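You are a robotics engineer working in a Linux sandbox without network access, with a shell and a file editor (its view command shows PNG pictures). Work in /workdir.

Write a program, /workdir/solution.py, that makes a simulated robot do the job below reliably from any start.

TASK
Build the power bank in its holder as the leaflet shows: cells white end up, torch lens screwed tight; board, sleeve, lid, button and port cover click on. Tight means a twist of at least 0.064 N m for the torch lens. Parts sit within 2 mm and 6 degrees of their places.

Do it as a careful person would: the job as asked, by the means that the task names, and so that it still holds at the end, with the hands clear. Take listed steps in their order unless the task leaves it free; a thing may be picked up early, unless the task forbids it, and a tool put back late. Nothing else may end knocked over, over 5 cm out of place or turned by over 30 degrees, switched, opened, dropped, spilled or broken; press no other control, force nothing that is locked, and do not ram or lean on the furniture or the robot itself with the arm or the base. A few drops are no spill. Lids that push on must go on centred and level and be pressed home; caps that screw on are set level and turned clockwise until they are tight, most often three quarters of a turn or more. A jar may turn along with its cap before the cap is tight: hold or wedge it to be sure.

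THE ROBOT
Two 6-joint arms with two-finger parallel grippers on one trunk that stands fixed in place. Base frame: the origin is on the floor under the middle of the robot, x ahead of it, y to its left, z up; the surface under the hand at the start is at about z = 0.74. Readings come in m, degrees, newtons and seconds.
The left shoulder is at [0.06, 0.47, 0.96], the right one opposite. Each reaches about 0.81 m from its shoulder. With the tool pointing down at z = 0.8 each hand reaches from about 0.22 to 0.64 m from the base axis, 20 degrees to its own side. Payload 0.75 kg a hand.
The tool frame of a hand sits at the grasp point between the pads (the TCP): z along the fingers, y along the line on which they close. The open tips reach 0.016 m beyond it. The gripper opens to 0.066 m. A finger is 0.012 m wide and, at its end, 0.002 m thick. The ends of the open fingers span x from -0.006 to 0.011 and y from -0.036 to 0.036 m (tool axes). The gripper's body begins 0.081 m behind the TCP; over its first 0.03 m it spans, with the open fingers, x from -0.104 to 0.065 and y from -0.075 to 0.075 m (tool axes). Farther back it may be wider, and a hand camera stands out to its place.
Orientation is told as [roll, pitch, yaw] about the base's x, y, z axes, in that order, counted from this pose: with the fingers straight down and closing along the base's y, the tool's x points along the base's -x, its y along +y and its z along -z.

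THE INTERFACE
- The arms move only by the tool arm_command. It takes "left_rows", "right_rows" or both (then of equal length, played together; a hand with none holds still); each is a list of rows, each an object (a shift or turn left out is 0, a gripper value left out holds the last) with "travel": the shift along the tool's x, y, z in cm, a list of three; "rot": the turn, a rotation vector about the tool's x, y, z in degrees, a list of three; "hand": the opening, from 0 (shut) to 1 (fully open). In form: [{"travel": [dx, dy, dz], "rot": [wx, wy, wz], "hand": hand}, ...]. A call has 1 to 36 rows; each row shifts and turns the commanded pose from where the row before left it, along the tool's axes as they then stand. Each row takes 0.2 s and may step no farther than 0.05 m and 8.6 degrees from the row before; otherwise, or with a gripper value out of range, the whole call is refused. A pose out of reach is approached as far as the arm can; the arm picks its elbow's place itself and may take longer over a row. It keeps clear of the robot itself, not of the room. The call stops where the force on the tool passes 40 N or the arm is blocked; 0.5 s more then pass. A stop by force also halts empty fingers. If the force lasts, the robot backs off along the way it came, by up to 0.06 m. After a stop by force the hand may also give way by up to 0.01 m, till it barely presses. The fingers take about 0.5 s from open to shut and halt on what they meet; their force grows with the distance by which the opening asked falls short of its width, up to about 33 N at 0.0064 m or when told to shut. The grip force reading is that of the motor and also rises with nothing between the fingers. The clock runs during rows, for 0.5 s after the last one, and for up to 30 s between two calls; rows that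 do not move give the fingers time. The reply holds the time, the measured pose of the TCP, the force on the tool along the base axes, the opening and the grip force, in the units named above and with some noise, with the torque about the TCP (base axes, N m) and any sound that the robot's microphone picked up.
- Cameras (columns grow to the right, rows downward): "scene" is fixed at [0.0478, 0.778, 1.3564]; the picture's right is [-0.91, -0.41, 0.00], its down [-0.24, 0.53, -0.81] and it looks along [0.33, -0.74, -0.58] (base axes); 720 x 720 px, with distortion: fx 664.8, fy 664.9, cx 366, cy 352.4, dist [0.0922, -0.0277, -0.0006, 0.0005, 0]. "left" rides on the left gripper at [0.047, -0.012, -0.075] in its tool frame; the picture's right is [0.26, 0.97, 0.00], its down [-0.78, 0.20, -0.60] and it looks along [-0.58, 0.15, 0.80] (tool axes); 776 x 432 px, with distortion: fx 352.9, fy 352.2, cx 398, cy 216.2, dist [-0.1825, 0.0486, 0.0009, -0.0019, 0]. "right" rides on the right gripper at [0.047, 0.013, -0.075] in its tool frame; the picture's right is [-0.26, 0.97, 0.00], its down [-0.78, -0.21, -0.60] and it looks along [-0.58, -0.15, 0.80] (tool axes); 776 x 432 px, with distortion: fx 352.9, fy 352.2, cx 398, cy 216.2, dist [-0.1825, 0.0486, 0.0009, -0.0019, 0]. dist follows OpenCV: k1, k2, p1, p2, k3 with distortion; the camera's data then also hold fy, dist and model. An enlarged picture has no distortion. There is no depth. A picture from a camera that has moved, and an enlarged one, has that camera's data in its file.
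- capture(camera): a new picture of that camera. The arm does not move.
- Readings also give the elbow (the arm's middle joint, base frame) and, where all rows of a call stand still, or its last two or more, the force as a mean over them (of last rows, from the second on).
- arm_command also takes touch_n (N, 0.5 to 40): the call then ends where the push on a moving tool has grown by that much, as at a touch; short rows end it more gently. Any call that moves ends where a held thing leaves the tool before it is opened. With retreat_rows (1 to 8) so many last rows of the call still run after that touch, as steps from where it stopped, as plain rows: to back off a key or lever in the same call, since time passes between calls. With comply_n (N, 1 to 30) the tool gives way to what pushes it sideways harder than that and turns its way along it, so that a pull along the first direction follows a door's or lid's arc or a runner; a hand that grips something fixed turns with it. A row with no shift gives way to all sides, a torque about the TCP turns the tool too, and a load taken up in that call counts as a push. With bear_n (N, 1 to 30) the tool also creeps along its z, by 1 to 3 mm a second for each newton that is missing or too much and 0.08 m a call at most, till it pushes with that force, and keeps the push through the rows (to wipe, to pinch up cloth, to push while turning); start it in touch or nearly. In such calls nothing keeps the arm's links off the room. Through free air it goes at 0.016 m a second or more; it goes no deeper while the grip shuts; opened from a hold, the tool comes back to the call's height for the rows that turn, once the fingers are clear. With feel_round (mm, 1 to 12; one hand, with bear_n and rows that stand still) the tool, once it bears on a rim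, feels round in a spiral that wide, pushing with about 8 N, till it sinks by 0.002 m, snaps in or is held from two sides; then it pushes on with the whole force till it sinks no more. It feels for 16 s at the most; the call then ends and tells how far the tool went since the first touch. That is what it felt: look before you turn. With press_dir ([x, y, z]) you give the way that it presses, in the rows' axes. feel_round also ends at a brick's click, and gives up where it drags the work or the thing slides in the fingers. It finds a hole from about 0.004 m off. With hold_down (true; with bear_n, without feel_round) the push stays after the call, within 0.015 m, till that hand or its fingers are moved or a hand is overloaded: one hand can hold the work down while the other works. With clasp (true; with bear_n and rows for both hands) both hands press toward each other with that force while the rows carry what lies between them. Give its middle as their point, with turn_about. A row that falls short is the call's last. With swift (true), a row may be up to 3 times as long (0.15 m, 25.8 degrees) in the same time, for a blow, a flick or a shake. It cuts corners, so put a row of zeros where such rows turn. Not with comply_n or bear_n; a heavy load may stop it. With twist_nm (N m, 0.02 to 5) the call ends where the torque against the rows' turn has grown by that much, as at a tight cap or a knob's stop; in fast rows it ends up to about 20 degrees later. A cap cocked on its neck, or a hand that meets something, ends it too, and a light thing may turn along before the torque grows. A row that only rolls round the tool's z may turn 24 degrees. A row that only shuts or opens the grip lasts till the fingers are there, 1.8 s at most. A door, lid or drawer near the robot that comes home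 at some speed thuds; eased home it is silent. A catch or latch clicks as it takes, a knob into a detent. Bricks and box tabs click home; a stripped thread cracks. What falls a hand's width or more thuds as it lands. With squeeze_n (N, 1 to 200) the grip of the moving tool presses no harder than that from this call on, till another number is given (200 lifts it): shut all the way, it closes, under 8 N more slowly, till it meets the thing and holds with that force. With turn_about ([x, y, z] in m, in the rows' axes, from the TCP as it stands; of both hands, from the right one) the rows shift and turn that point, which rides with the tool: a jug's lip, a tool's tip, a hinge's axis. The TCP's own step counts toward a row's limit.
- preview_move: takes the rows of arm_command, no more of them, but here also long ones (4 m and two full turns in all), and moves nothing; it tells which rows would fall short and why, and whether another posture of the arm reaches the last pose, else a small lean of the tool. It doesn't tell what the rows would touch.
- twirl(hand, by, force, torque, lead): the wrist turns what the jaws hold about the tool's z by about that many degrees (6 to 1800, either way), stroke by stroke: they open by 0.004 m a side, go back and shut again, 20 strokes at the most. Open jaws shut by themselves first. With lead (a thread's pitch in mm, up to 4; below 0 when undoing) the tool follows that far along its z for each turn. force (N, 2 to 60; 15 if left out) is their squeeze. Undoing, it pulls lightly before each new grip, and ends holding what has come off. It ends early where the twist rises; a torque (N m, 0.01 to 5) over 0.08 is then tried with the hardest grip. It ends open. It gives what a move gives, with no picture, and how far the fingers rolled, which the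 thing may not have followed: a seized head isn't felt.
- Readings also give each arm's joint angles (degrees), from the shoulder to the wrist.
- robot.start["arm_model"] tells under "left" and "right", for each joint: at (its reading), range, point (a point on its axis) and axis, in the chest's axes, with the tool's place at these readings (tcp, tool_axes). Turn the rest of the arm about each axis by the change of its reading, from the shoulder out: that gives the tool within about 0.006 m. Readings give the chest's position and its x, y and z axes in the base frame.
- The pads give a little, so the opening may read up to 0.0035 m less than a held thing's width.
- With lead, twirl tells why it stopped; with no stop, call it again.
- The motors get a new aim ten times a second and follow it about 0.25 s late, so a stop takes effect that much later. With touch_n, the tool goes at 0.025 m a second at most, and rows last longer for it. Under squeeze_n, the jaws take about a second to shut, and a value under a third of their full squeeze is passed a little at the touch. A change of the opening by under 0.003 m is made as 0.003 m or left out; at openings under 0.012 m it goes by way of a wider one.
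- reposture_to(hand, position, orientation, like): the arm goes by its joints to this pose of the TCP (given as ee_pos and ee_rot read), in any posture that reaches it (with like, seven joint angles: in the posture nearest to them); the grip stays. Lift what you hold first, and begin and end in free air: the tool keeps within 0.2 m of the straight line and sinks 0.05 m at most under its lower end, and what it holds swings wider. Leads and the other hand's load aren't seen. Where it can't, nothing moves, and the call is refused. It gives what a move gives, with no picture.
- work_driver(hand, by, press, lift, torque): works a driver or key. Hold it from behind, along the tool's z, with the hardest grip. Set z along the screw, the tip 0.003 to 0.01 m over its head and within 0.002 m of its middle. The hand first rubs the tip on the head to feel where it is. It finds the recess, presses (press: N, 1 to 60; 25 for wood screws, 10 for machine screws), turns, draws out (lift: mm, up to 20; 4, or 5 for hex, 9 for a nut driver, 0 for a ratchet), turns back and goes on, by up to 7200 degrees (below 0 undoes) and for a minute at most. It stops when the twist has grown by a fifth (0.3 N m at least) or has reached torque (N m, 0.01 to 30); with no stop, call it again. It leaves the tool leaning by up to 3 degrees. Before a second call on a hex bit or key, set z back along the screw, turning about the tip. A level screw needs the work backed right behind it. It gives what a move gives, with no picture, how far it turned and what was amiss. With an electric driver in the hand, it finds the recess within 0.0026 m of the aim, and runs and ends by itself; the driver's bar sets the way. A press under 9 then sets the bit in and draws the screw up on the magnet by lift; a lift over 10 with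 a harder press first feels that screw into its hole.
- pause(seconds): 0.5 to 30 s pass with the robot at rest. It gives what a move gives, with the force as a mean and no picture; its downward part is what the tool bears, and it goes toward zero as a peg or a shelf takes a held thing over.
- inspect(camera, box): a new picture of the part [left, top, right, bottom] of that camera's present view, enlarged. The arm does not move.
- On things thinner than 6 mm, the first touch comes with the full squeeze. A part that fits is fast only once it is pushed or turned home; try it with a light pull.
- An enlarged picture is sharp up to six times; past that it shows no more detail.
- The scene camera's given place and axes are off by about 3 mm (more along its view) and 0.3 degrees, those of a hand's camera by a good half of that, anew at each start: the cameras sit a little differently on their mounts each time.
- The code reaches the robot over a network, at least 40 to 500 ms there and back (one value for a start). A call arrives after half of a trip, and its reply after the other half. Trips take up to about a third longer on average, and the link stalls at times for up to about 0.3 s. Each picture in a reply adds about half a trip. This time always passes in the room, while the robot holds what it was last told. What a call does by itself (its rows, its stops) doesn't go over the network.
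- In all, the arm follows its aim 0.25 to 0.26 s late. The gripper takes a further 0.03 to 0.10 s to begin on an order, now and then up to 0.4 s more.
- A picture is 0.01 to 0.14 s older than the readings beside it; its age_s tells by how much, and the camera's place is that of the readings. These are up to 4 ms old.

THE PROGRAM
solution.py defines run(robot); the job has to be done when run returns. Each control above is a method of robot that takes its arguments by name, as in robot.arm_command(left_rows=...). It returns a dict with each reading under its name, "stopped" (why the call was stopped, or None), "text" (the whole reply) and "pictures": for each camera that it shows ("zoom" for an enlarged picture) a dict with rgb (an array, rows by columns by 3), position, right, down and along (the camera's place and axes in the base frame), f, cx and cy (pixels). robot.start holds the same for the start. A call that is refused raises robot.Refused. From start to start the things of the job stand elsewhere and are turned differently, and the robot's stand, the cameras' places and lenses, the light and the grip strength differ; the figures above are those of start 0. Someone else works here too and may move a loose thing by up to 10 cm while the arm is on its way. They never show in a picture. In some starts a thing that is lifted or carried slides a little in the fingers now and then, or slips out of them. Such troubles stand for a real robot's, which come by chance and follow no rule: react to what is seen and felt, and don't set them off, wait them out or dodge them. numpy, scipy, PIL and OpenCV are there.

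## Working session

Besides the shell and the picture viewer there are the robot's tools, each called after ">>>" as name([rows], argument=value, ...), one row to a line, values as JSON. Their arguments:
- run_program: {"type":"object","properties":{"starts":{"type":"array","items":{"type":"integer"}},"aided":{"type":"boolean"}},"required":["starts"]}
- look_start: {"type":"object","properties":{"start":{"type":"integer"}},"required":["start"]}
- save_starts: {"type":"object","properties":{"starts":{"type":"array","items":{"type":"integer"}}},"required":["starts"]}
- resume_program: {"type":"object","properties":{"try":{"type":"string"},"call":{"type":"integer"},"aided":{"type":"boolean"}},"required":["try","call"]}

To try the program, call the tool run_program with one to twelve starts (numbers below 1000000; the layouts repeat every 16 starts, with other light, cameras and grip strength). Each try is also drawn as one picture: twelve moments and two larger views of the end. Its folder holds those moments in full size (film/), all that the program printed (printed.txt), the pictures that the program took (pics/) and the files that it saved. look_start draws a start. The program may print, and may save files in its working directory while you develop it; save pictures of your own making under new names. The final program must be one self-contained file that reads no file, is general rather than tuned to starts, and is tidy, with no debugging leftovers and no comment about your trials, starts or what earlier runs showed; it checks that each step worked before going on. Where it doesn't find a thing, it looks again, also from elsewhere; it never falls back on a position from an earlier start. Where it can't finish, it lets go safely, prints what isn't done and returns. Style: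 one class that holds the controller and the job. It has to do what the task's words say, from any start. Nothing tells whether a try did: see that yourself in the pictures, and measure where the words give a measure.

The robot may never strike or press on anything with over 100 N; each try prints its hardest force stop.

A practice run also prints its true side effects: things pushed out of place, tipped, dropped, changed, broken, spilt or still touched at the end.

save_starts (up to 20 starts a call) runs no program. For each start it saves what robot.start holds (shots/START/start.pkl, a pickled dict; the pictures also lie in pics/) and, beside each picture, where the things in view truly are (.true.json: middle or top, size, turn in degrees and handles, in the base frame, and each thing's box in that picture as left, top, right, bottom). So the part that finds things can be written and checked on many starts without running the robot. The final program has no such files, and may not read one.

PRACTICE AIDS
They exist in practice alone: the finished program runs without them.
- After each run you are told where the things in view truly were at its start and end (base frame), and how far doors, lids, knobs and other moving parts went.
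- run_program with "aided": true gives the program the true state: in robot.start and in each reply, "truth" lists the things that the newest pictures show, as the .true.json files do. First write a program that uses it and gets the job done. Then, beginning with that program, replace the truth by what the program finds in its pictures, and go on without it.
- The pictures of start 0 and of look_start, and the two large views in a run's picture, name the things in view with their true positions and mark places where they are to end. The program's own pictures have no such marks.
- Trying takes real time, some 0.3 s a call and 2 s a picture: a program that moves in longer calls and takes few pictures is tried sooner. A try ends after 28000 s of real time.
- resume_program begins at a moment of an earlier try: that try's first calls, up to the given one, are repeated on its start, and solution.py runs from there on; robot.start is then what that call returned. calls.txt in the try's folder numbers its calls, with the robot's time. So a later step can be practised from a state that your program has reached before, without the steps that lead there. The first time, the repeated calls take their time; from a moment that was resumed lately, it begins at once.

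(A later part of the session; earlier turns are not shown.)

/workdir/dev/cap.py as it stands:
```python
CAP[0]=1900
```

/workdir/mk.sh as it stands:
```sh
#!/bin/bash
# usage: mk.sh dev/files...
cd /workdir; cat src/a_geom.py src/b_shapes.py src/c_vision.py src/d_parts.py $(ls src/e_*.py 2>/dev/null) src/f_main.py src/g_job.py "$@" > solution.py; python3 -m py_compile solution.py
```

```bash
cd /workdir && sed -n 255,336p src/g_job.py; sed -n 294,307p src/f_main.py; cat src/d_parts.py; echo 'CAP[0]=2300' > dev/cap.py; ./mk.sh dev/harness.py dev/cap.py
```

```text
    def land(self, carry, height, attempt=0, depth=0.004):
        """Sets the held part down on what it meets at a height above its goal, farther round with each attempt; gives its miss."""
        arm, point = carry.arm, carry.part.in_hand[:3, 3]
        goal = shifted(self.above(carry, height), rot_z(2.4 * attempt)[:, 0] * 0.3 * MM * np.sqrt(max(attempt - 2, 0)))
        self.tap(arm, goal, point, depth)
        return self.miss(arm, goal, point) * LEVEL

    def lower(self, carry, to):
        """Lowers the held part straight down, harder where it sticks, to a height above its goal; tells whether it got there."""
        arm, point, stalls = carry.arm, carry.part.in_hand[:3, 3], 0
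        line = shifted(self.tool(arm), -self.height(carry) * UP)
        while (height := self.height(carry)) > to + 0.002 and stalls < 3:
            goal = shifted(line, max(height - 0.006, to - 0.002) * UP)
            self.slide(arm, goal, 0.003, lead=2.5 * stalls * self.strain(arm, point))
            if self.height(carry) > height - 0.002:
                stalls += 1
            elif stalls:
                stalls -= 1
            else:
                self.correct(arm, self.miss(arm, goal, point), point)
        return stalls < 3

    def enter(self, carry, rim, depth):
        """Works the held part past a rim and on down to a depth, both as heights above its goal."""
        landings, sunk = [rim], False
        for attempt in range(36):
            if sunk or attempt % 3 == 0:
                self.hover(carry, rim + 0.006)
            level = np.clip(np.median(landings), rim - 0.003, rim)
            miss = self.land(carry, level, attempt)
            landings.append(self.height(carry))
            sunk, trim = landings[-1] < level - SUNK, carry.arm.trim
            if sunk and self.lower(carry, depth):
                return
            carry.arm.trim = trim
            self.correct(carry.arm, miss, carry.part.in_hand[:3, 3])
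        raise RuntimeError(f"the {carry.part.kind} doesn't go in")

    def centre(self, carry, height):
        """Sets the held part down again and again till it stands right over its goal."""
        for attempt in range(30):
            if attempt % 6 == 0:
                self.hover(carry, height + 0.006)
            miss = self.land(carry, height)
            if np.abs(miss / slack_scale(carry.task.slack)).max() < 1 + attempt / 20:
                return
            self.correct(carry.arm, miss, carry.part.in_hand[:3, 3])
        raise RuntimeError(f"the {carry.part.kind} can't be centred")

    def engage(self, carry, beside, inside):
        """Sets the held part down again and again till it is in a close fit, and pushes it home if it snaps."""
        arm, task, pushed = carry.arm, carry.task, True
        mark, highest = carry.part.in_hand[:3, 3], -np.inf
        for attempt in range(36):
            if pushed or attempt % 4 == 0:
                self.hover(carry, beside + 0.006)
            point, gate = carry.part.in_hand[:3, 3], (beside + inside) / 2 + min(attempt, 14) * 0.1 * MM
            miss = self.land(carry, beside, max(attempt - 4, 0), 0.006)
            off = np.abs(miss / slack_scale(task.slack)).max()
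            highest = max(highest, apply(self.reading(arm), mark)[2])
            pushed = centred = off < 1.2 + 0.05 * attempt
            if centred and self.height(carry) > gate:
                self.push(arm, 9, point)
            sunk = apply(self.reading(arm), mark)[2] < highest - 0.55 * (beside - inside) and self.height(carry) < beside - MM
            if (centred and self.height(carry) < gate) or (sunk and off < 3.5):
                pushed, highest = True, -np.inf
                self.push(arm, task.force, point, 0.0025)
                if not task.force or self.height(carry) < inside + (0.5 + 0.1 * attempt) * MM:
                    return
            if self.snapped:
                return
            self.correct(arm, miss, point)
        raise RuntimeError(f"the {carry.part.kind} doesn't go on")

    def push(self, arm, force, point, travel=0.02):
        """Presses straight down on a point, harder step by step, till something snaps in or the point slides away."""
        q, start, strain = self.joints(arm), apply(self.tool(arm), point), self.strain(arm, point)
        for level in np.arange(force % 6 + 6, force + 1, 6):
            drive = np.clip(2 * level * strain / looseness(arm.shoulder, q)[1], -1, 1) * (1 - SHOULDER / 2)
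            if (self.snapped or self.send(arm, [self.aim_for(arm, q + level * strain, drive)] * 3)
                    or np.linalg.norm((way := apply(self.tool(arm), point) - start)[:2]) > 0.003 or -way[2] > travel):
                break
            self.turn_to(sighting.view)
            seen = sighting.view.pose @ sighting.place
            where = flat_pose(*seen[:2, 3], SIGNS[kind].foot, yaw_of(seen))
            if self.missing(kind) and not self.taken(kind, where) and (near is None or np.linalg.norm((where - near)[:2, 3]) < 0.16):
                self.adopt(kind, where, SIGNS[kind].spread, sighting.view, views, spread_of(1, 0.5))
        return self.missing(kind) < missing

    def adopt(self, kind, where, spread, view, views, search=None):
        """Enters a thing in the map if a picture shows it near a pose and the other pictures don't speak against it."""
        self.turn_to(view)
        before = self.spread.copy(), [arm.error.copy() for arm in self.arms], [(thing.pose, thing.in_hand) for thing in self.things]
        thing = self.add_thing(kind, where, spread)
        found = self.examine(view, thing, search)
        votes = [found.good]


# ---------------------------------------------------------------- the parts

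LEANS = tuple(range(-48, 49, 8))


def grip_site(width, tip, low, top, slides=(0,), at=(0, 0), turn=0.0, cost=0.0, room=9, precise=True, leeway=2, leans=LEANS):
    """Where a part can be held, in mm and degrees.

    tip is the fingertips' height, low the lowest that a leaning tip may come, top that of the faces held, slides are shifts
    along them, room is how much wider the fingers open, leeway is how far off they may be in height, and a site that isn't
    precise serves only to fetch the part.
    """
    return Record(width=width * MM, tip=tip * MM, low=low * MM, top=top * MM, slides=np.array(slides) * MM, at=np.array(at) * MM,
                  turn=turn * DEG, cost=cost, room=room * MM, precise=precise, leeway=leeway, leans=np.array(leans) * DEG)


ROUND = 24
LONG = (0, -15, 15, -30, 30, -42, 42)
END_ON = range(16, 41, 8)
KINDS = {
    "holder": Record(size=(160, 91, 17.5), turns=2, sites=[]),
    "tray": Record(size=(114, 51, 17.5), turns=2, sites=[]),
    "rack": Record(size=(184, 76, 17), turns=2, sites=[]),
    "blue": Record(size=(106, 43, 2), turns=2, sites=[grip_site(43, -0.8, -4, 1.3, LONG + (-47, 47), leeway=0.8)]),
    "deep": Record(size=(107, 44, 24), turns=2, sites=[grip_site(44, 14, 10, 24, LONG + (-47, 47))]),
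    "cell": Record(size=(18, 18, 65), turns=ROUND, sites=[
        grip_site(18, 55, 46, 65, leans=[lean for lean in range(-64, 65, 8) if lean not in END_ON]),
        grip_site(18, 55, 46, 65, cost=8, leans=END_ON), grip_site(18, 55, 46, 65, cost=1, precise=False, leans=END_ON),
        grip_site(18, 36, 0, 65, cost=-8, precise=False, leans=(-120, -105, -90, -75, 75, 90, 105, 120))]),
    "shallow": Record(size=(107, 44, 11), turns=2, sites=[grip_site(44, 4, 1.5, 11, LONG)]),
    "red": Record(size=(100, 38, 10), turns=2, sites=[
        grip_site(11.5, 4.5, 3, 10, (0, -5, 5), leeway=1), grip_site(23.5, 4.5, 3, 10, turn=90, cost=0.5, leeway=1)]),
    "board": Record(size=(96, 38, 14), turns=1, sites=[
        grip_site(38, 2.5, 1.2, 5.7, LONG, leeway=1), grip_site(20, 8, 6.8, 14, at=(35, 0), turn=90, cost=5, room=7, precise=False, leeway=1),
        *[grip_site(14, 7, 6.3, 10, at=(-38, 0), turn=turn, cost=7, precise=False, leeway=1) for turn in (30, 60, 90, 120, 150)]]),
    "sleeve": Record(size=(114, 51, 82), turns=2, sites=[
        grip_site(51.3, 70, 61, 82, LONG), grip_site(1.6, 70, 61, 82, (0, -10, 10), (56.2, 0), 90, 6, 14, False)]),
    "lid": Record(size=(114, 51, 22), turns=1, sites=[grip_site(51.3, 9, 6, 16, LONG)]),
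    "lens": Record(size=(27, 27, 12), turns=ROUND, sites=[grip_site(27, 5, 3.5, 12, leeway=1.2)]),
    "button": Record(size=(13, 13, 9), turns=ROUND, sites=[grip_site(12.8, 5, 4.2, 9, room=7, leeway=0.8)]),
    "cover": Record(size=(28, 20, 8), turns=2, sites=[grip_site(20.2, 5.2, 4.5, 8.3, leeway=0.8), grip_site(28, 5.2, 4.5, 8.3, turn=90, cost=0.3, leeway=0.8)]),
}
WOBBLE = {"blue": 3, "cell": 1.5}
FINGER_FACE = np.array([(x * (TIP_HALF_WIDTH + 0.29 * back), 0, -back) for x in np.linspace(-1, 1, 21) for back in np.arange(0, 0.0085, 0.0005)])


@cache
def grips_of(kind):
    """The ways to hold a part: the tool's pose in the part's axes, the point between the pads that bears it, its width and a cost."""
    grips = []
    for site in KINDS[kind].sites:
        for side in (0, np.pi) if KINDS[kind].turns == 1 or site.at.any() else (0,):
            for lean in site.leans:
                R = rot_z(site.turn + side) @ DOWN @ rot_y(lean)
                height = max(site.tip, site.low + TIP_HALF_WIDTH * abs(np.sin(lean)))
                face = FINGER_FACE @ R.T + height * UP
                touching = face[face[:, 2] < site.top].mean(0)
                for slide in site.slides:
                    middle = np.r_[site.at + slide * rot_z(site.turn)[:2, 0], touching[2]]
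                    tool = pose(R, middle - touching + height * UP - R @ TIP_MIDDLE)
                    grips.append(Record(pose=tool, pad=apply(inverse(tool), middle), width=site.width, opening=site.width + site.room,
                                        lean=lean, precise=site.precise, leeway=site.leeway,
                                        cost=site.cost + (abs(lean - 5 * DEG) / (24 * DEG)) ** 2 + (slide / 0.025) ** 2))
    return grips


@cache
def holds_of(kind, roll=0.0):
    """The tool's poses for each grip, by the part's symmetries; roll tilts the line on which the fingers close."""
    holds = []
    for grip in grips_of(kind):
        middle, R = apply(grip.pose, grip.pad), rotation(roll * np.cross(UP, grip.pose[:3, 1]))
        rolled = pose(R, middle - R @ middle - grip.width * abs(roll) / 4 * UP) @ grip.pose
        holds.append([turn @ rolled for turn in symmetries(kind)])
    return np.array(holds)


def symmetries(kind):
    return [flat_pose(0, 0, 0, 2 * np.pi * k / KINDS[kind].turns) for k in range(KINDS[kind].turns)]


def likest(kind, where, hold, like):
    """The pose of a hold on a part, in the symmetric way that is most like a given pose."""
    best = min((where @ turn @ hold for turn in symmetries(kind)), key=lambda T: np.linalg.norm(difference(T, like)[3:]))
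    if KINDS[kind].turns == ROUND:
        best = where @ flat_pose(0, 0, 0, difference(like, best)[3:] @ where[:3, 2]) @ inverse(where) @ best
    return best


def middle_of(kind, where):
    return apply(where, (0, 0, KINDS[kind].size[2] * MM / 2))


def fallen(thing):
    return tilt_of(thing.pose) > 10 * DEG


def hull_points(kind):
    length, width, height = KINDS[kind].size
    if KINDS[kind].turns == ROUND:
        ring = circles(width, count=8)[0]
    else:
        ring = oblong(length, width, -0.8, step=13)[0]
    return np.vstack([raised(ring, z) for z in np.linspace(0, height, 2 + int(height // 25))]) * MM


TRUNK = (np.array([(1.0, 0, 0), UP]), np.array([0.176, 0.86]))


def fixtures_round(holder):
    """The leaflet that leans behind the holder and the wall behind that, as solids."""
    facing = flat_pose(*holder[:3, 3], wrap(yaw_of(holder) + np.pi / 2, np.pi))
    leaflet = Record(kind="solid", normals=np.array([rot_y(30 * DEG) @ (-1, 0, 0), (0, 1, 0), (0, -1, 0), UP]),
                     offsets=np.array([-0.114 * np.cos(30 * DEG), 0.218, 0.218, 0.27]))
    wall = Record(kind="solid", normals=np.array([[-1.0, 0, 0]]), offsets=np.array([-0.31]))
    return placed_solids(Record(shape=[leaflet, wall], pose=facing))


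def recipe(slack, rim=None, seat=None, leave=0.0, force=0, spot=None, cants=(0,), over=None):
    """How a part is set in its place, by heights above that place in mm.

    slack is how well it has to be lined up (mm level, mm up, degrees of tilt and of turn), rim is where it has to find
    an opening, seat holds the heights at which it stands beside and in a close fit, and leave is where it is let go.
    force snaps it home, if need be pressing on spot, cants are the tilts toward the robot at which it still goes in,
    and over holds a part that it has to pass first, with the height of that.
    """
    entry = max(rim or 0, *(seat or (0,)), leave) * MM
    return Record(slack=slack, rim=rim and rim * MM, seat=seat and np.array(seat) * MM, leave=leave * MM, entry=entry,
                  top=over[1] * MM if over else entry, over=over and over[0], force=force, spot=spot and np.array(spot) * MM,
                  cants=cants, cant=0.0)


RECIPES = {
    "table": recipe((3, 2, 1.5, 4), seat=(0, 0)),
    "blue": recipe((0.4, 1.5, 0.8, 0.3), leave=13, cants=(0, 4, 8)),
    "deep": recipe((0.35, 1, 0.6, 0.25), rim=7, cants=(0, 4, 7)),
    "cell": recipe((0.5, 1.2, 1, 10), rim=23.5, leave=12),
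    "shallow": recipe((0.45, 1, 0.6, 0.3), rim=7.5, leave=-2),
    "red": recipe((0.5, 1, 0.8, 0.5), seat=(1, 1)),
    "board": recipe((0.5, 1, 0.8, 0.6), seat=(4.1, 0.8), force=32, spot=(4, 0, 11)),
    "sleeve": recipe((0.6, 1.2, 0.6, 0.5), rim=22, seat=(5.7, 1.5), force=32, over=("shallow", 65.5)),
    "lid": recipe((0.6, 1, 0.6, 0.5), seat=(4.2, 1.2), force=32, spot=(5, 0, 16)),
    "lens": recipe((0.6, 1, 1, 10), seat=(6.8, 3.8)),
    "cover": recipe((0.5, 1, 1, 1.2), seat=(5.2, 1.5), leave=2.5, force=26, spot=(0, 0, 8.3)),
    "button": recipe((0.5, 1, 1, 10), seat=(4, 1.2), leave=2, force=26, spot=(0, 0, 9)),
}

# The leaflet's steps: each part, what it is set on, and where on that (mm).
STEPS = ([("blue", "tray", (0, 0, 9)), ("deep", "tray", (0, 0, 10.2))]
         + [("cell", "deep", (x, y, 0.5)) for x, y in sorted(HOLES, key=lambda p: (-p[1], -p[0]))]
         + [("shallow", "deep", (0, 0, 57.2)), ("red", "shallow", (0, 0, 9)), ("board", "red", (0, 0, 5.7)),
            ("sleeve", "deep", (0, 0, 1.8)), ("lid", "sleeve", (0, 0, 76)),
            ("lens", "lid", (-38, 0, 16)), ("cover", "lid", (35, 0, 10.8)), ("button", "lid", (-12, 0, 12))])
LATE_PARTS = [kind for kind, _, _ in STEPS[12:]]
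```

>>> run_program(starts=[64,65,66,67,68,69,70,71,72,73,74,75])

```text
start 64: the program crashed; ended at 1 s after 1 calls; force stops 0; side effects: none; picture: runs/030_start64/film.png
truly, at the start (base frame, m): blue contact plate middle [0.34, -0.058, 0.752], turned -89.0 degrees; deep cell frame middle [0.35, 0.19, 0.752], turned -177.0 degrees; round cell middle [0.535, 0.416, 0.776], turned -88.0 degrees; round cell middle [0.536, 0.38, 0.776], turned -88.0 degrees; round cell middle [0.537, 0.344, 0.776], turned -88.0 degrees; round cell middle [0.538, 0.308, 0.776], turned -88.0 degrees; round cell middle [0.55, 0.151, 0.772], turned 78.0 degrees; round cell middle [0.347, 0.423, 0.772], turned -90.0 degrees; round cell middle [0.356, 0.298, 0.772], turned 173.0 degrees; round cell middle [0.499, 0.343, 0.776], turned -88.0 degrees; round cell middle [0.5, 0.307, 0.776], turned -88.0 degrees; round cell middle [0.378, 0.129, 0.772], turned 15.0 degrees; shallow cell frame middle [0.323, -0.335, 0.746], turned -71.0 degrees; red contact plate middle [0.428, -0.056, 0.756], turned -89.0 degrees; charger board middle [0.516, -0.054, 0.754], turned -89.0 degrees; power bank sleeve middle [0.536, -0.285, 0.781], turned 13.0 degrees
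truly, at the end (base frame, m): blue contact plate middle [0.34, -0.058, 0.752], turned -89.0 degrees; deep cell frame middle [0.35, 0.19, 0.752], turned -177.0 degrees; round cell middle [0.535, 0.416, 0.776], turned -88.0 degrees; round cell middle [0.536, 0.38, 0.776], turned -88.0 degrees; round cell middle [0.537, 0.344, 0.776], turned -88.0 degrees; round cell middle [0.538, 0.308, 0.776], turned -88.0 degrees; round cell middle [0.55, 0.151, 0.772], turned 78.0 degrees; round cell middle [0.347, 0.423, 0.772], turned -90.0 degrees; round cell middle [0.356, 0.298, 0.772], turned 173.0 degrees; round cell middle [0.499, 0.343, 0.776], turned -88.0 degrees; round cell middle [0.5, 0.307, 0.776], turned -88.0 degrees; round cell middle [0.378, 0.129, 0.772], turned 15.0 degrees; shallow cell frame middle [0.323, -0.335, 0.746], turned -71.0 degrees; red contact plate middle [0.428, -0.056, 0.756], turned -89.0 degrees; charger board middle [0.516, -0.054, 0.754], turned -89.0 degrees; power bank sleeve middle [0.536, -0.285, 0.781], turned 13.0 degrees
Traceback (most recent call last):
  File "solution.py", line 2278, in run
    s=Traced(Proxy(robot))
  File "solution.py", line 1026, in __init__
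    name=name, shoulder=apply(chest, self.reply["arm_model"][name]["point"][1]), aim=read, looked_from=read,
                                     ~~~~~~~~~~^^^^^^^^^^^^^
KeyError: 'arm_model'

start 65: the program crashed; ended at 1 s after 1 calls; force stops 0; side effects: none; picture: runs/030_start65/film.png
truly, at the start (base frame, m): blue contact plate middle [0.401, -0.06, 0.752], turned -94.0 degrees; deep cell frame middle [0.407, 0.142, 0.752], turned -98.0 degrees; round cell middle [0.557, 0.377, 0.776], turned -90.0 degrees; round cell middle [0.557, 0.341, 0.776], turned -90.0 degrees; round cell middle [0.557, 0.305, 0.776], turned -90.0 degrees; round cell middle [0.557, 0.269, 0.776], turned -90.0 degrees; round cell middle [0.588, 0.192, 0.772], turned 165.0 degrees; round cell middle [0.419, 0.412, 0.772], turned 161.0 degrees; round cell middle [0.458, 0.241, 0.772], turned -157.0 degrees; round cell middle [0.519, 0.305, 0.776], turned -90.0 degrees; round cell middle [0.519, 0.269, 0.776], turned -90.0 degrees; round cell middle [0.519, 0.233, 0.776], turned -90.0 degrees; shallow cell frame middle [0.442, -0.353, 0.746], turned 15.0 degrees; red contact plate middle [0.489, -0.066, 0.756], turned -94.0 degrees; charger board middle [0.709, -0.255, 0.747], turned 106.0 degrees; power bank sleeve middle [0.576, -0.25, 0.781], turned -75.0 degrees
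truly, at the end (base frame, m): blue contact plate middle [0.401, -0.06, 0.752], turned -94.0 degrees; deep cell frame middle [0.407, 0.142, 0.752], turned -98.0 degrees; round cell middle [0.557, 0.377, 0.776], turned -90.0 degrees; round cell middle [0.557, 0.341, 0.776], turned -90.0 degrees; round cell middle [0.557, 0.305, 0.776], turned -90.0 degrees; round cell middle [0.557, 0.269, 0.776], turned -90.0 degrees; round cell middle [0.588, 0.192, 0.772], turned 165.0 degrees; round cell middle [0.419, 0.412, 0.772], turned 161.0 degrees; round cell middle [0.458, 0.241, 0.772], turned -157.0 degrees; round cell middle [0.519, 0.305, 0.776], turned -90.0 degrees; round cell middle [0.519, 0.269, 0.776], turned -90.0 degrees; round cell middle [0.519, 0.233, 0.776], turned -90.0 degrees; shallow cell frame middle [0.442, -0.353, 0.746], turned 15.0 degrees; red contact plate middle [0.489, -0.066, 0.756], turned -94.0 degrees; charger board middle [0.709, -0.255, 0.747], turned 106.0 degrees; power bank sleeve middle [0.576, -0.25, 0.781], turned -75.0 degrees
Traceback (most recent call last):
  File "solution.py", line 2278, in run
    s=Traced(Proxy(robot))
  File "solution.py", line 1026, in __init__
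    name=name, shoulder=apply(chest, self.reply["arm_model"][name]["point"][1]), aim=read, looked_from=read,
                                     ~~~~~~~~~~^^^^^^^^^^^^^
KeyError: 'arm_model'

start 66: the program crashed; ended at 1 s after 1 calls; force stops 0; side effects: none; picture: runs/030_start66/film.png
truly, at the start (base frame, m): blue contact plate middle [0.3, -0.075, 0.752], turned -90.0 degrees; deep cell frame middle [0.345, 0.075, 0.752], turned -75.0 degrees; round cell middle [0.441, 0.39, 0.776], turned -87.0 degrees; round cell middle [0.443, 0.354, 0.776], turned -87.0 degrees; round cell middle [0.445, 0.318, 0.776], turned -87.0 degrees; round cell middle [0.447, 0.282, 0.776], turned -87.0 degrees; round cell middle [0.499, 0.211, 0.772], turned 57.0 degrees; round cell middle [0.278, 0.304, 0.772], turned 49.0 degrees; round cell middle [0.405, 0.352, 0.776], turned -87.0 degrees; round cell middle [0.407, 0.316, 0.776], turned -87.0 degrees; round cell middle [0.409, 0.28, 0.776], turned -87.0 degrees; round cell middle [0.359, 0.185, 0.772], turned -136.0 degrees; shallow cell frame middle [0.337, -0.236, 0.746], turned 96.0 degrees; red contact plate middle [0.388, -0.075, 0.756], turned -90.0 degrees; charger board middle [0.486, -0.133, 0.752], turned -62.0 degrees; power bank sleeve middle [0.552, -0.269, 0.781], turned -87.0 degrees
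truly, at the end (base frame, m): blue contact plate middle [0.3, -0.075, 0.752], turned -90.0 degrees; deep cell frame middle [0.345, 0.075, 0.752], turned -75.0 degrees; round cell middle [0.441, 0.39, 0.776], turned -87.0 degrees; round cell middle [0.443, 0.354, 0.776], turned -87.0 degrees; round cell middle [0.445, 0.318, 0.776], turned -87.0 degrees; round cell middle [0.447, 0.282, 0.776], turned -87.0 degrees; round cell middle [0.499, 0.211, 0.772], turned 57.0 degrees; round cell middle [0.278, 0.304, 0.772], turned 49.0 degrees; round cell middle [0.405, 0.352, 0.776], turned -87.0 degrees; round cell middle [0.407, 0.316, 0.776], turned -87.0 degrees; round cell middle [0.409, 0.28, 0.776], turned -87.0 degrees; round cell middle [0.359, 0.185, 0.772], turned -136.0 degrees; shallow cell frame middle [0.337, -0.236, 0.746], turned 96.0 degrees; red contact plate middle [0.388, -0.075, 0.756], turned -90.0 degrees; charger board middle [0.486, -0.133, 0.752], turned -62.0 degrees; power bank sleeve middle [0.552, -0.269, 0.781], turned -87.0 degrees
Traceback (most recent call last):
  File "solution.py", line 2278, in run
    s=Traced(Proxy(robot))
  File "solution.py", line 1026, in __init__
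    name=name, shoulder=apply(chest, self.reply["arm_model"][name]["point"][1]), aim=read, looked_from=read,
                                     ~~~~~~~~~~^^^^^^^^^^^^^
KeyError: 'arm_model'

start 67: the program crashed; ended at 1 s after 1 calls; force stops 0; side effects: none; picture: runs/030_start67/film.png
truly, at the start (base frame, m): blue contact plate middle [0.335, -0.127, 0.752], turned -83.0 degrees; deep cell frame middle [0.363, 0.258, 0.752], turned -174.0 degrees; round cell middle [0.485, 0.394, 0.772], turned 17.0 degrees; round cell middle [0.507, 0.291, 0.776], turned -90.0 degrees; round cell middle [0.507, 0.255, 0.776], turned -90.0 degrees; round cell middle [0.507, 0.219, 0.776], turned -90.0 degrees; round cell middle [0.543, 0.14, 0.772], turned 117.0 degrees; round cell middle [0.469, 0.327, 0.776], turned -90.0 degrees; round cell middle [0.469, 0.291, 0.776], turned -90.0 degrees; round cell middle [0.469, 0.255, 0.776], turned -90.0 degrees; round cell middle [0.469, 0.219, 0.776], turned -90.0 degrees; round cell middle [0.396, 0.066, 0.772], turned 110.0 degrees; shallow cell frame middle [0.348, -0.319, 0.746], turned 114.0 degrees; red contact plate middle [0.422, -0.116, 0.756], turned -83.0 degrees; charger board middle [0.486, -0.129, 0.752], turned 109.0 degrees; power bank sleeve middle [0.628, -0.261, 0.781], turned -90.0 degrees
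truly, at the end (base frame, m): blue contact plate middle [0.335, -0.127, 0.752], turned -83.0 degrees; deep cell frame middle [0.363, 0.258, 0.752], turned -174.0 degrees; round cell middle [0.485, 0.394, 0.772], turned 17.0 degrees; round cell middle [0.507, 0.291, 0.776], turned -90.0 degrees; round cell middle [0.507, 0.255, 0.776], turned -90.0 degrees; round cell middle [0.507, 0.219, 0.776], turned -90.0 degrees; round cell middle [0.543, 0.14, 0.772], turned 117.0 degrees; round cell middle [0.469, 0.327, 0.776], turned -90.0 degrees; round cell middle [0.469, 0.291, 0.776], turned -90.0 degrees; round cell middle [0.469, 0.255, 0.776], turned -90.0 degrees; round cell middle [0.469, 0.219, 0.776], turned -90.0 degrees; round cell middle [0.396, 0.066, 0.772], turned 110.0 degrees; shallow cell frame middle [0.348, -0.319, 0.746], turned 114.0 degrees; red contact plate middle [0.422, -0.116, 0.756], turned -83.0 degrees; charger board middle [0.486, -0.129, 0.752], turned 109.0 degrees; power bank sleeve middle [0.628, -0.261, 0.781], turned -90.0 degrees
Traceback (most recent call last):
  File "solution.py", line 2278, in run
    s=Traced(Proxy(robot))
  File "solution.py", line 1026, in __init__
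    name=name, shoulder=apply(chest, self.reply["arm_model"][name]["point"][1]), aim=read, looked_from=read,
                                     ~~~~~~~~~~^^^^^^^^^^^^^
KeyError: 'arm_model'

start 68: the program crashed; ended at 1 s after 1 calls; force stops 0; side effects: none; picture: runs/030_start68/film.png
truly, at the start (base frame, m): blue contact plate middle [0.377, -0.16, 0.752], turned -89.0 degrees; deep cell frame middle [0.424, -0.013, 0.752], turned 133.0 degrees; round cell middle [0.579, 0.263, 0.776], turned -91.0 degrees; round cell middle [0.579, 0.227, 0.776], turned -91.0 degrees; round cell middle [0.578, 0.191, 0.776], turned -91.0 degrees; round cell middle [0.578, 0.155, 0.776], turned -91.0 degrees; round cell middle [0.599, 0.055, 0.772], turned -38.0 degrees; round cell middle [0.393, 0.201, 0.772], turned -138.0 degrees; round cell middle [0.363, 0.247, 0.772], turned -24.0 degrees; round cell middle [0.54, 0.191, 0.776], turned -91.0 degrees; round cell middle [0.54, 0.155, 0.776], turned -91.0 degrees; round cell middle [0.469, 0.124, 0.772], turned 18.0 degrees; shallow cell frame middle [0.408, -0.366, 0.746], turned 68.0 degrees; red contact plate middle [0.465, -0.159, 0.756], turned -89.0 degrees; charger board middle [0.711, -0.322, 0.747], turned 72.0 degrees; power bank sleeve middle [0.574, -0.345, 0.781], turned -95.0 degrees
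truly, at the end (base frame, m): blue contact plate middle [0.377, -0.16, 0.752], turned -89.0 degrees; deep cell frame middle [0.424, -0.013, 0.752], turned 133.0 degrees; round cell middle [0.579, 0.263, 0.776], turned -91.0 degrees; round cell middle [0.579, 0.227, 0.776], turned -91.0 degrees; round cell middle [0.578, 0.191, 0.776], turned -91.0 degrees; round cell middle [0.578, 0.155, 0.776], turned -91.0 degrees; round cell middle [0.599, 0.055, 0.772], turned -38.0 degrees; round cell middle [0.393, 0.201, 0.772], turned -138.0 degrees; round cell middle [0.363, 0.247, 0.772], turned -24.0 degrees; round cell middle [0.54, 0.191, 0.776], turned -91.0 degrees; round cell middle [0.54, 0.155, 0.776], turned -91.0 degrees; round cell middle [0.469, 0.124, 0.772], turned 18.0 degrees; shallow cell frame middle [0.408, -0.366, 0.746], turned 68.0 degrees; red contact plate middle [0.465, -0.159, 0.756], turned -89.0 degrees; charger board middle [0.711, -0.322, 0.747], turned 72.0 degrees; power bank sleeve middle [0.574, -0.345, 0.781], turned -95.0 degrees
Traceback (most recent call last):
  File "solution.py", line 2278, in run
    s=Traced(Proxy(robot))
  File "solution.py", line 1026, in __init__
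    name=name, shoulder=apply(chest, self.reply["arm_model"][name]["point"][1]), aim=read, looked_from=read,
                                     ~~~~~~~~~~^^^^^^^^^^^^^
KeyError: 'arm_model'

start 69: the program crashed; ended at 1 s after 1 calls; force stops 0; side effects: none; picture: runs/030_start69/film.png
truly, at the start (base frame, m): blue contact plate middle [0.38, -0.025, 0.752], turned -93.0 degrees; deep cell frame middle [0.435, 0.125, 0.752], turned -90.0 degrees; round cell middle [0.56, 0.421, 0.776], turned -88.0 degrees; round cell middle [0.561, 0.385, 0.776], turned -88.0 degrees; round cell middle [0.562, 0.349, 0.776], turned -88.0 degrees; round cell middle [0.611, 0.321, 0.772], turned -161.0 degrees; round cell middle [0.601, 0.208, 0.772], turned -85.0 degrees; round cell middle [0.464, 0.314, 0.772], turned -121.0 degrees; round cell middle [0.36, 0.28, 0.772], turned -112.0 degrees; round cell middle [0.524, 0.348, 0.776], turned -88.0 degrees; round cell middle [0.525, 0.312, 0.776], turned -88.0 degrees; round cell middle [0.442, 0.229, 0.772], turned 80.0 degrees; shallow cell frame middle [0.408, -0.186, 0.746], turned -120.0 degrees; red contact plate middle [0.468, -0.03, 0.756], turned -93.0 degrees; charger board middle [0.59, 0.11, 0.747], turned 84.0 degrees; power bank sleeve middle [0.679, -0.2, 0.781], turned -161.0 degrees
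truly, at the end (base frame, m): blue contact plate middle [0.38, -0.025, 0.752], turned -93.0 degrees; deep cell frame middle [0.435, 0.125, 0.752], turned -90.0 degrees; round cell middle [0.56, 0.421, 0.776], turned -88.0 degrees; round cell middle [0.561, 0.385, 0.776], turned -88.0 degrees; round cell middle [0.562, 0.349, 0.776], turned -88.0 degrees; round cell middle [0.611, 0.321, 0.772], turned -161.0 degrees; round cell middle [0.601, 0.208, 0.772], turned -85.0 degrees; round cell middle [0.464, 0.314, 0.772], turned -121.0 degrees; round cell middle [0.36, 0.28, 0.772], turned -112.0 degrees; round cell middle [0.524, 0.348, 0.776], turned -88.0 degrees; round cell middle [0.525, 0.312, 0.776], turned -88.0 degrees; round cell middle [0.442, 0.229, 0.772], turned 80.0 degrees; shallow cell frame middle [0.408, -0.186, 0.746], turned -120.0 degrees; red contact plate middle [0.468, -0.03, 0.756], turned -93.0 degrees; charger board middle [0.59, 0.11, 0.747], turned 84.0 degrees; power bank sleeve middle [0.679, -0.2, 0.781], turned -161.0 degrees
Traceback (most recent call last):
  File "solution.py", line 2278, in run
    s=Traced(Proxy(robot))
  File "solution.py", line 1026, in __init__
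    name=name, shoulder=apply(chest, self.reply["arm_model"][name]["point"][1]), aim=read, looked_from=read,
                                     ~~~~~~~~~~^^^^^^^^^^^^^
KeyError: 'arm_model'

start 70: the program crashed; ended at 1 s after 1 calls; force stops 0; side effects: none; picture: runs/030_start70/film.png
truly, at the start (base frame, m): blue contact plate middle [0.358, -0.076, 0.752], turned -86.0 degrees; deep cell frame middle [0.37, 0.14, 0.752], turned 28.0 degrees; round cell middle [0.5, 0.37, 0.776], turned -93.0 degrees; round cell middle [0.498, 0.334, 0.776], turned -93.0 degrees; round cell middle [0.496, 0.298, 0.776], turned -93.0 degrees; round cell middle [0.558, 0.23, 0.772], turned -78.0 degrees; round cell middle [0.546, 0.173, 0.772], turned 139.0 degrees; round cell middle [0.485, 0.427, 0.772], turned -19.0 degrees; round cell middle [0.321, 0.256, 0.772], turned 12.0 degrees; round cell middle [0.458, 0.301, 0.776], turned -93.0 degrees; round cell middle [0.456, 0.265, 0.776], turned -93.0 degrees; round cell middle [0.345, 0.061, 0.772], turned -179.0 degrees; shallow cell frame middle [0.372, -0.229, 0.746], turned 18.0 degrees; red contact plate middle [0.445, -0.07, 0.756], turned -86.0 degrees; charger board middle [0.533, -0.064, 0.754], turned -86.0 degrees; power bank sleeve middle [0.622, -0.255, 0.781], turned 105.0 degrees
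truly, at the end (base frame, m): blue contact plate middle [0.358, -0.076, 0.752], turned -86.0 degrees; deep cell frame middle [0.37, 0.14, 0.752], turned 28.0 degrees; round cell middle [0.5, 0.37, 0.776], turned -93.0 degrees; round cell middle [0.498, 0.334, 0.776], turned -93.0 degrees; round cell middle [0.496, 0.298, 0.776], turned -93.0 degrees; round cell middle [0.558, 0.23, 0.772], turned -78.0 degrees; round cell middle [0.546, 0.173, 0.772], turned 139.0 degrees; round cell middle [0.485, 0.427, 0.772], turned -19.0 degrees; round cell middle [0.321, 0.256, 0.772], turned 12.0 degrees; round cell middle [0.458, 0.301, 0.776], turned -93.0 degrees; round cell middle [0.456, 0.265, 0.776], turned -93.0 degrees; round cell middle [0.345, 0.061, 0.772], turned -179.0 degrees; shallow cell frame middle [0.372, -0.229, 0.746], turned 18.0 degrees; red contact plate middle [0.445, -0.07, 0.756], turned -86.0 degrees; charger board middle [0.533, -0.064, 0.754], turned -86.0 degrees; power bank sleeve middle [0.622, -0.255, 0.781], turned 105.0 degrees
Traceback (most recent call last):
  File "solution.py", line 2278, in run
    s=Traced(Proxy(robot))
  File "solution.py", line 1026, in __init__
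    name=name, shoulder=apply(chest, self.reply["arm_model"][name]["point"][1]), aim=read, looked_from=read,
                                     ~~~~~~~~~~^^^^^^^^^^^^^
KeyError: 'arm_model'

start 71: the program crashed; ended at 1 s after 1 calls; force stops 0; side effects: none; picture: runs/030_start71/film.png
truly, at the start (base frame, m): blue contact plate middle [0.456, -0.14, 0.752], turned -90.0 degrees; deep cell frame middle [0.469, 0.1, 0.752], turned -29.0 degrees; round cell middle [0.607, 0.327, 0.776], turned -90.0 degrees; round cell middle [0.607, 0.291, 0.776], turned -90.0 degrees; round cell middle [0.607, 0.255, 0.776], turned -90.0 degrees; round cell middle [0.607, 0.219, 0.776], turned -90.0 degrees; round cell middle [0.659, 0.185, 0.772], turned -157.0 degrees; round cell middle [0.493, 0.254, 0.772], turned -18.0 degrees; round cell middle [0.569, 0.291, 0.776], turned -90.0 degrees; round cell middle [0.569, 0.255, 0.776], turned -90.0 degrees; round cell middle [0.569, 0.219, 0.776], turned -90.0 degrees; round cell middle [0.569, 0.183, 0.776], turned -90.0 degrees; shallow cell frame middle [0.452, -0.376, 0.746], turned 133.0 degrees; red contact plate middle [0.544, -0.14, 0.756], turned -90.0 degrees; charger board middle [0.632, -0.14, 0.754], turned -90.0 degrees; power bank sleeve middle [0.579, -0.298, 0.781], turned 176.0 degrees
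truly, at the end (base frame, m): blue contact plate middle [0.456, -0.14, 0.752], turned -90.0 degrees; deep cell frame middle [0.469, 0.1, 0.752], turned -29.0 degrees; round cell middle [0.607, 0.327, 0.776], turned -90.0 degrees; round cell middle [0.607, 0.291, 0.776], turned -90.0 degrees; round cell middle [0.607, 0.255, 0.776], turned -90.0 degrees; round cell middle [0.607, 0.219, 0.776], turned -90.0 degrees; round cell middle [0.659, 0.185, 0.772], turned -157.0 degrees; round cell middle [0.493, 0.254, 0.772], turned -18.0 degrees; round cell middle [0.569, 0.291, 0.776], turned -90.0 degrees; round cell middle [0.569, 0.255, 0.776], turned -90.0 degrees; round cell middle [0.569, 0.219, 0.776], turned -90.0 degrees; round cell middle [0.569, 0.183, 0.776], turned -90.0 degrees; shallow cell frame middle [0.452, -0.376, 0.746], turned 133.0 degrees; red contact plate middle [0.544, -0.14, 0.756], turned -90.0 degrees; charger board middle [0.632, -0.14, 0.754], turned -90.0 degrees; power bank sleeve middle [0.579, -0.298, 0.781], turned 176.0 degrees
Traceback (most recent call last):
  File "solution.py", line 2278, in run
    s=Traced(Proxy(robot))
  File "solution.py", line 1026, in __init__
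    name=name, shoulder=apply(chest, self.reply["arm_model"][name]["point"][1]), aim=read, looked_from=read,
                                     ~~~~~~~~~~^^^^^^^^^^^^^
KeyError: 'arm_model'

start 72: the program crashed; ended at 1 s after 1 calls; force stops 0; side effects: none; picture: runs/030_start72/film.png
truly, at the start (base frame, m): blue contact plate middle [0.34, -0.206, 0.752], turned -90.0 degrees; deep cell frame middle [0.386, -0.053, 0.752], turned -120.0 degrees; round cell middle [0.572, 0.223, 0.772], turned -5.0 degrees; round cell middle [0.471, 0.164, 0.776], turned -89.0 degrees; round cell middle [0.472, 0.128, 0.776], turned -89.0 degrees; round cell middle [0.472, 0.092, 0.776], turned -89.0 degrees; round cell middle [0.547, 0.092, 0.772], turned 13.0 degrees; round cell middle [0.304, 0.239, 0.772], turned 127.0 degrees; round cell middle [0.404, 0.164, 0.772], turned -21.0 degrees; round cell middle [0.434, 0.127, 0.776], turned -89.0 degrees; round cell middle [0.434, 0.091, 0.776], turned -89.0 degrees; round cell middle [0.435, 0.055, 0.776], turned -89.0 degrees; shallow cell frame middle [0.329, -0.371, 0.746], turned 61.0 degrees; red contact plate middle [0.428, -0.207, 0.756], turned -90.0 degrees; charger board middle [0.516, -0.207, 0.754], turned -90.0 degrees; power bank sleeve middle [0.619, -0.44, 0.781], turned 61.0 degrees
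truly, at the end (base frame, m): blue contact plate middle [0.34, -0.206, 0.752], turned -90.0 degrees; deep cell frame middle [0.386, -0.053, 0.752], turned -120.0 degrees; round cell middle [0.572, 0.223, 0.772], turned -5.0 degrees; round cell middle [0.471, 0.164, 0.776], turned -89.0 degrees; round cell middle [0.472, 0.128, 0.776], turned -89.0 degrees; round cell middle [0.472, 0.092, 0.776], turned -89.0 degrees; round cell middle [0.547, 0.092, 0.772], turned 13.0 degrees; round cell middle [0.304, 0.239, 0.772], turned 127.0 degrees; round cell middle [0.404, 0.164, 0.772], turned -21.0 degrees; round cell middle [0.434, 0.127, 0.776], turned -89.0 degrees; round cell middle [0.434, 0.091, 0.776], turned -89.0 degrees; round cell middle [0.435, 0.055, 0.776], turned -89.0 degrees; shallow cell frame middle [0.329, -0.371, 0.746], turned 61.0 degrees; red contact plate middle [0.428, -0.207, 0.756], turned -90.0 degrees; charger board middle [0.516, -0.207, 0.754], turned -90.0 degrees; power bank sleeve middle [0.619, -0.44, 0.781], turned 61.0 degrees
Traceback (most recent call last):
  File "solution.py", line 2278, in run
    s=Traced(Proxy(robot))
  File "solution.py", line 1026, in __init__
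    name=name, shoulder=apply(chest, self.reply["arm_model"][name]["point"][1]), aim=read, looked_from=read,
                                     ~~~~~~~~~~^^^^^^^^^^^^^
KeyError: 'arm_model'

start 73: the program crashed; ended at 1 s after 1 calls; force stops 0; side effects: none; picture: runs/030_start73/film.png
truly, at the start (base frame, m): blue contact plate middle [0.35, -0.075, 0.752], turned -90.0 degrees; deep cell frame middle [0.299, 0.122, 0.752], turned -91.0 degrees; round cell middle [0.502, 0.377, 0.776], turned -91.0 degrees; round cell middle [0.501, 0.341, 0.776], turned -91.0 degrees; round cell middle [0.5, 0.305, 0.776], turned -91.0 degrees; round cell middle [0.55, 0.268, 0.772], turned 168.0 degrees; round cell middle [0.557, 0.089, 0.772], turned 131.0 degrees; round cell middle [0.327, 0.446, 0.772], turned -178.0 degrees; round cell middle [0.384, 0.224, 0.772], turned -102.0 degrees; round cell middle [0.462, 0.306, 0.776], turned -91.0 degrees; round cell middle [0.462, 0.27, 0.776], turned -91.0 degrees; round cell middle [0.375, 0.103, 0.772], turned -36.0 degrees; shallow cell frame middle [0.42, -0.243, 0.746], turned 161.0 degrees; red contact plate middle [0.438, -0.075, 0.756], turned -90.0 degrees; charger board middle [0.556, -0.192, 0.747], turned 20.0 degrees; power bank sleeve middle [0.64, -0.272, 0.781], turned -178.0 degrees
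truly, at the end (base frame, m): blue contact plate middle [0.35, -0.075, 0.752], turned -90.0 degrees; deep cell frame middle [0.299, 0.122, 0.752], turned -91.0 degrees; round cell middle [0.502, 0.377, 0.776], turned -91.0 degrees; round cell middle [0.501, 0.341, 0.776], turned -91.0 degrees; round cell middle [0.5, 0.305, 0.776], turned -91.0 degrees; round cell middle [0.55, 0.268, 0.772], turned 168.0 degrees; round cell middle [0.557, 0.089, 0.772], turned 131.0 degrees; round cell middle [0.327, 0.446, 0.772], turned -178.0 degrees; round cell middle [0.384, 0.224, 0.772], turned -102.0 degrees; round cell middle [0.462, 0.306, 0.776], turned -91.0 degrees; round cell middle [0.462, 0.27, 0.776], turned -91.0 degrees; round cell middle [0.375, 0.103, 0.772], turned -36.0 degrees; shallow cell frame middle [0.42, -0.243, 0.746], turned 161.0 degrees; red contact plate middle [0.438, -0.075, 0.756], turned -90.0 degrees; charger board middle [0.556, -0.192, 0.747], turned 20.0 degrees; power bank sleeve middle [0.64, -0.272, 0.781], turned -178.0 degrees
Traceback (most recent call last):
  File "solution.py", line 2278, in run
    s=Traced(Proxy(robot))
  File "solution.py", line 1026, in __init__
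    name=name, shoulder=apply(chest, self.reply["arm_model"][name]["point"][1]), aim=read, looked_from=read,
                                     ~~~~~~~~~~^^^^^^^^^^^^^
KeyError: 'arm_model'

start 74: the program crashed; ended at 1 s after 1 calls; force stops 0; side effects: none; picture: runs/030_start74/film.png
truly, at the start (base frame, m): blue contact plate middle [0.455, -0.047, 0.752], turned -89.0 degrees; deep cell frame middle [0.473, 0.113, 0.752], turned -102.0 degrees; round cell middle [0.647, 0.409, 0.776], turned -107.0 degrees; round cell middle [0.636, 0.374, 0.776], turned -107.0 degrees; round cell middle [0.626, 0.34, 0.776], turned -107.0 degrees; round cell middle [0.615, 0.305, 0.776], turned -107.0 degrees; round cell middle [0.632, 0.205, 0.772], turned -122.0 degrees; round cell middle [0.505, 0.386, 0.772], turned 137.0 degrees; round cell middle [0.482, 0.241, 0.772], turned 146.0 degrees; round cell middle [0.589, 0.351, 0.776], turned -107.0 degrees; round cell middle [0.579, 0.317, 0.776], turned -107.0 degrees; round cell middle [0.463, 0.198, 0.772], turned -92.0 degrees; shallow cell frame middle [0.457, -0.241, 0.746], turned 160.0 degrees; red contact plate middle [0.543, -0.046, 0.756], turned -89.0 degrees; charger board middle [0.631, -0.045, 0.754], turned -89.0 degrees; power bank sleeve middle [0.666, -0.252, 0.781], turned 15.0 degrees
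truly, at the end (base frame, m): blue contact plate middle [0.455, -0.047, 0.752], turned -89.0 degrees; deep cell frame middle [0.473, 0.113, 0.752], turned -102.0 degrees; round cell middle [0.647, 0.409, 0.776], turned -107.0 degrees; round cell middle [0.636, 0.374, 0.776], turned -107.0 degrees; round cell middle [0.626, 0.34, 0.776], turned -107.0 degrees; round cell middle [0.615, 0.305, 0.776], turned -107.0 degrees; round cell middle [0.632, 0.205, 0.772], turned -122.0 degrees; round cell middle [0.505, 0.386, 0.772], turned 137.0 degrees; round cell middle [0.482, 0.241, 0.772], turned 146.0 degrees; round cell middle [0.589, 0.351, 0.776], turned -107.0 degrees; round cell middle [0.579, 0.317, 0.776], turned -107.0 degrees; round cell middle [0.463, 0.198, 0.772], turned -92.0 degrees; shallow cell frame middle [0.457, -0.241, 0.746], turned 160.0 degrees; red contact plate middle [0.543, -0.046, 0.756], turned -89.0 degrees; charger board middle [0.631, -0.045, 0.754], turned -89.0 degrees; power bank sleeve middle [0.666, -0.252, 0.781], turned 15.0 degrees
Traceback (most recent call last):
  File "solution.py", line 2278, in run
    s=Traced(Proxy(robot))
  File "solution.py", line 1026, in __init__
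    name=name, shoulder=apply(chest, self.reply["arm_model"][name]["point"][1]), aim=read, looked_from=read,
                                     ~~~~~~~~~~^^^^^^^^^^^^^
KeyError: 'arm_model'

start 75: the program crashed; ended at 1 s after 1 calls; force stops 0; side effects: none; picture: runs/030_start75/film.png
truly, at the start (base frame, m): blue contact plate middle [0.45, -0.025, 0.752], turned -90.0 degrees; deep cell frame middle [0.489, 0.168, 0.752], turned 115.0 degrees; round cell middle [0.645, 0.394, 0.776], turned -104.0 degrees; round cell middle [0.637, 0.359, 0.776], turned -104.0 degrees; round cell middle [0.628, 0.324, 0.776], turned -104.0 degrees; round cell middle [0.619, 0.289, 0.776], turned -104.0 degrees; round cell middle [0.61, 0.254, 0.776], turned -104.0 degrees; round cell middle [0.499, 0.491, 0.772], turned -122.0 degrees; round cell middle [0.458, 0.315, 0.772], turned -57.0 degrees; round cell middle [0.591, 0.334, 0.776], turned -104.0 degrees; round cell middle [0.582, 0.299, 0.776], turned -104.0 degrees; round cell middle [0.573, 0.264, 0.776], turned -104.0 degrees; shallow cell frame middle [0.452, -0.274, 0.746], turned -62.0 degrees; red contact plate middle [0.538, -0.025, 0.756], turned -90.0 degrees; charger board middle [0.44, -0.149, 0.747], turned -60.0 degrees; power bank sleeve middle [0.719, -0.163, 0.781], turned -177.0 degrees
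truly, at the end (base frame, m): blue contact plate middle [0.45, -0.025, 0.752], turned -90.0 degrees; deep cell frame middle [0.489, 0.168, 0.752], turned 115.0 degrees; round cell middle [0.645, 0.394, 0.776], turned -104.0 degrees; round cell middle [0.637, 0.359, 0.776], turned -104.0 degrees; round cell middle [0.628, 0.324, 0.776], turned -104.0 degrees; round cell middle [0.619, 0.289, 0.776], turned -104.0 degrees; round cell middle [0.61, 0.254, 0.776], turned -104.0 degrees; round cell middle [0.499, 0.491, 0.772], turned -122.0 degrees; round cell middle [0.458, 0.315, 0.772], turned -57.0 degrees; round cell middle [0.591, 0.334, 0.776], turned -104.0 degrees; round cell middle [0.582, 0.299, 0.776], turned -104.0 degrees; round cell middle [0.573, 0.264, 0.776], turned -104.0 degrees; shallow cell frame middle [0.452, -0.274, 0.746], turned -62.0 degrees; red contact plate middle [0.538, -0.025, 0.756], turned -90.0 degrees; charger board middle [0.44, -0.149, 0.747], turned -60.0 degrees; power bank sleeve middle [0.719, -0.163, 0.781], turned -177.0 degrees
Traceback (most recent call last):
  File "solution.py", line 2278, in run
    s=Traced(Proxy(robot))
  File "solution.py", line 1026, in __init__
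    name=name, shoulder=apply(chest, self.reply["arm_model"][name]["point"][1]), aim=read, looked_from=read,
                                     ~~~~~~~~~~^^^^^^^^^^^^^
KeyError: 'arm_model'
```

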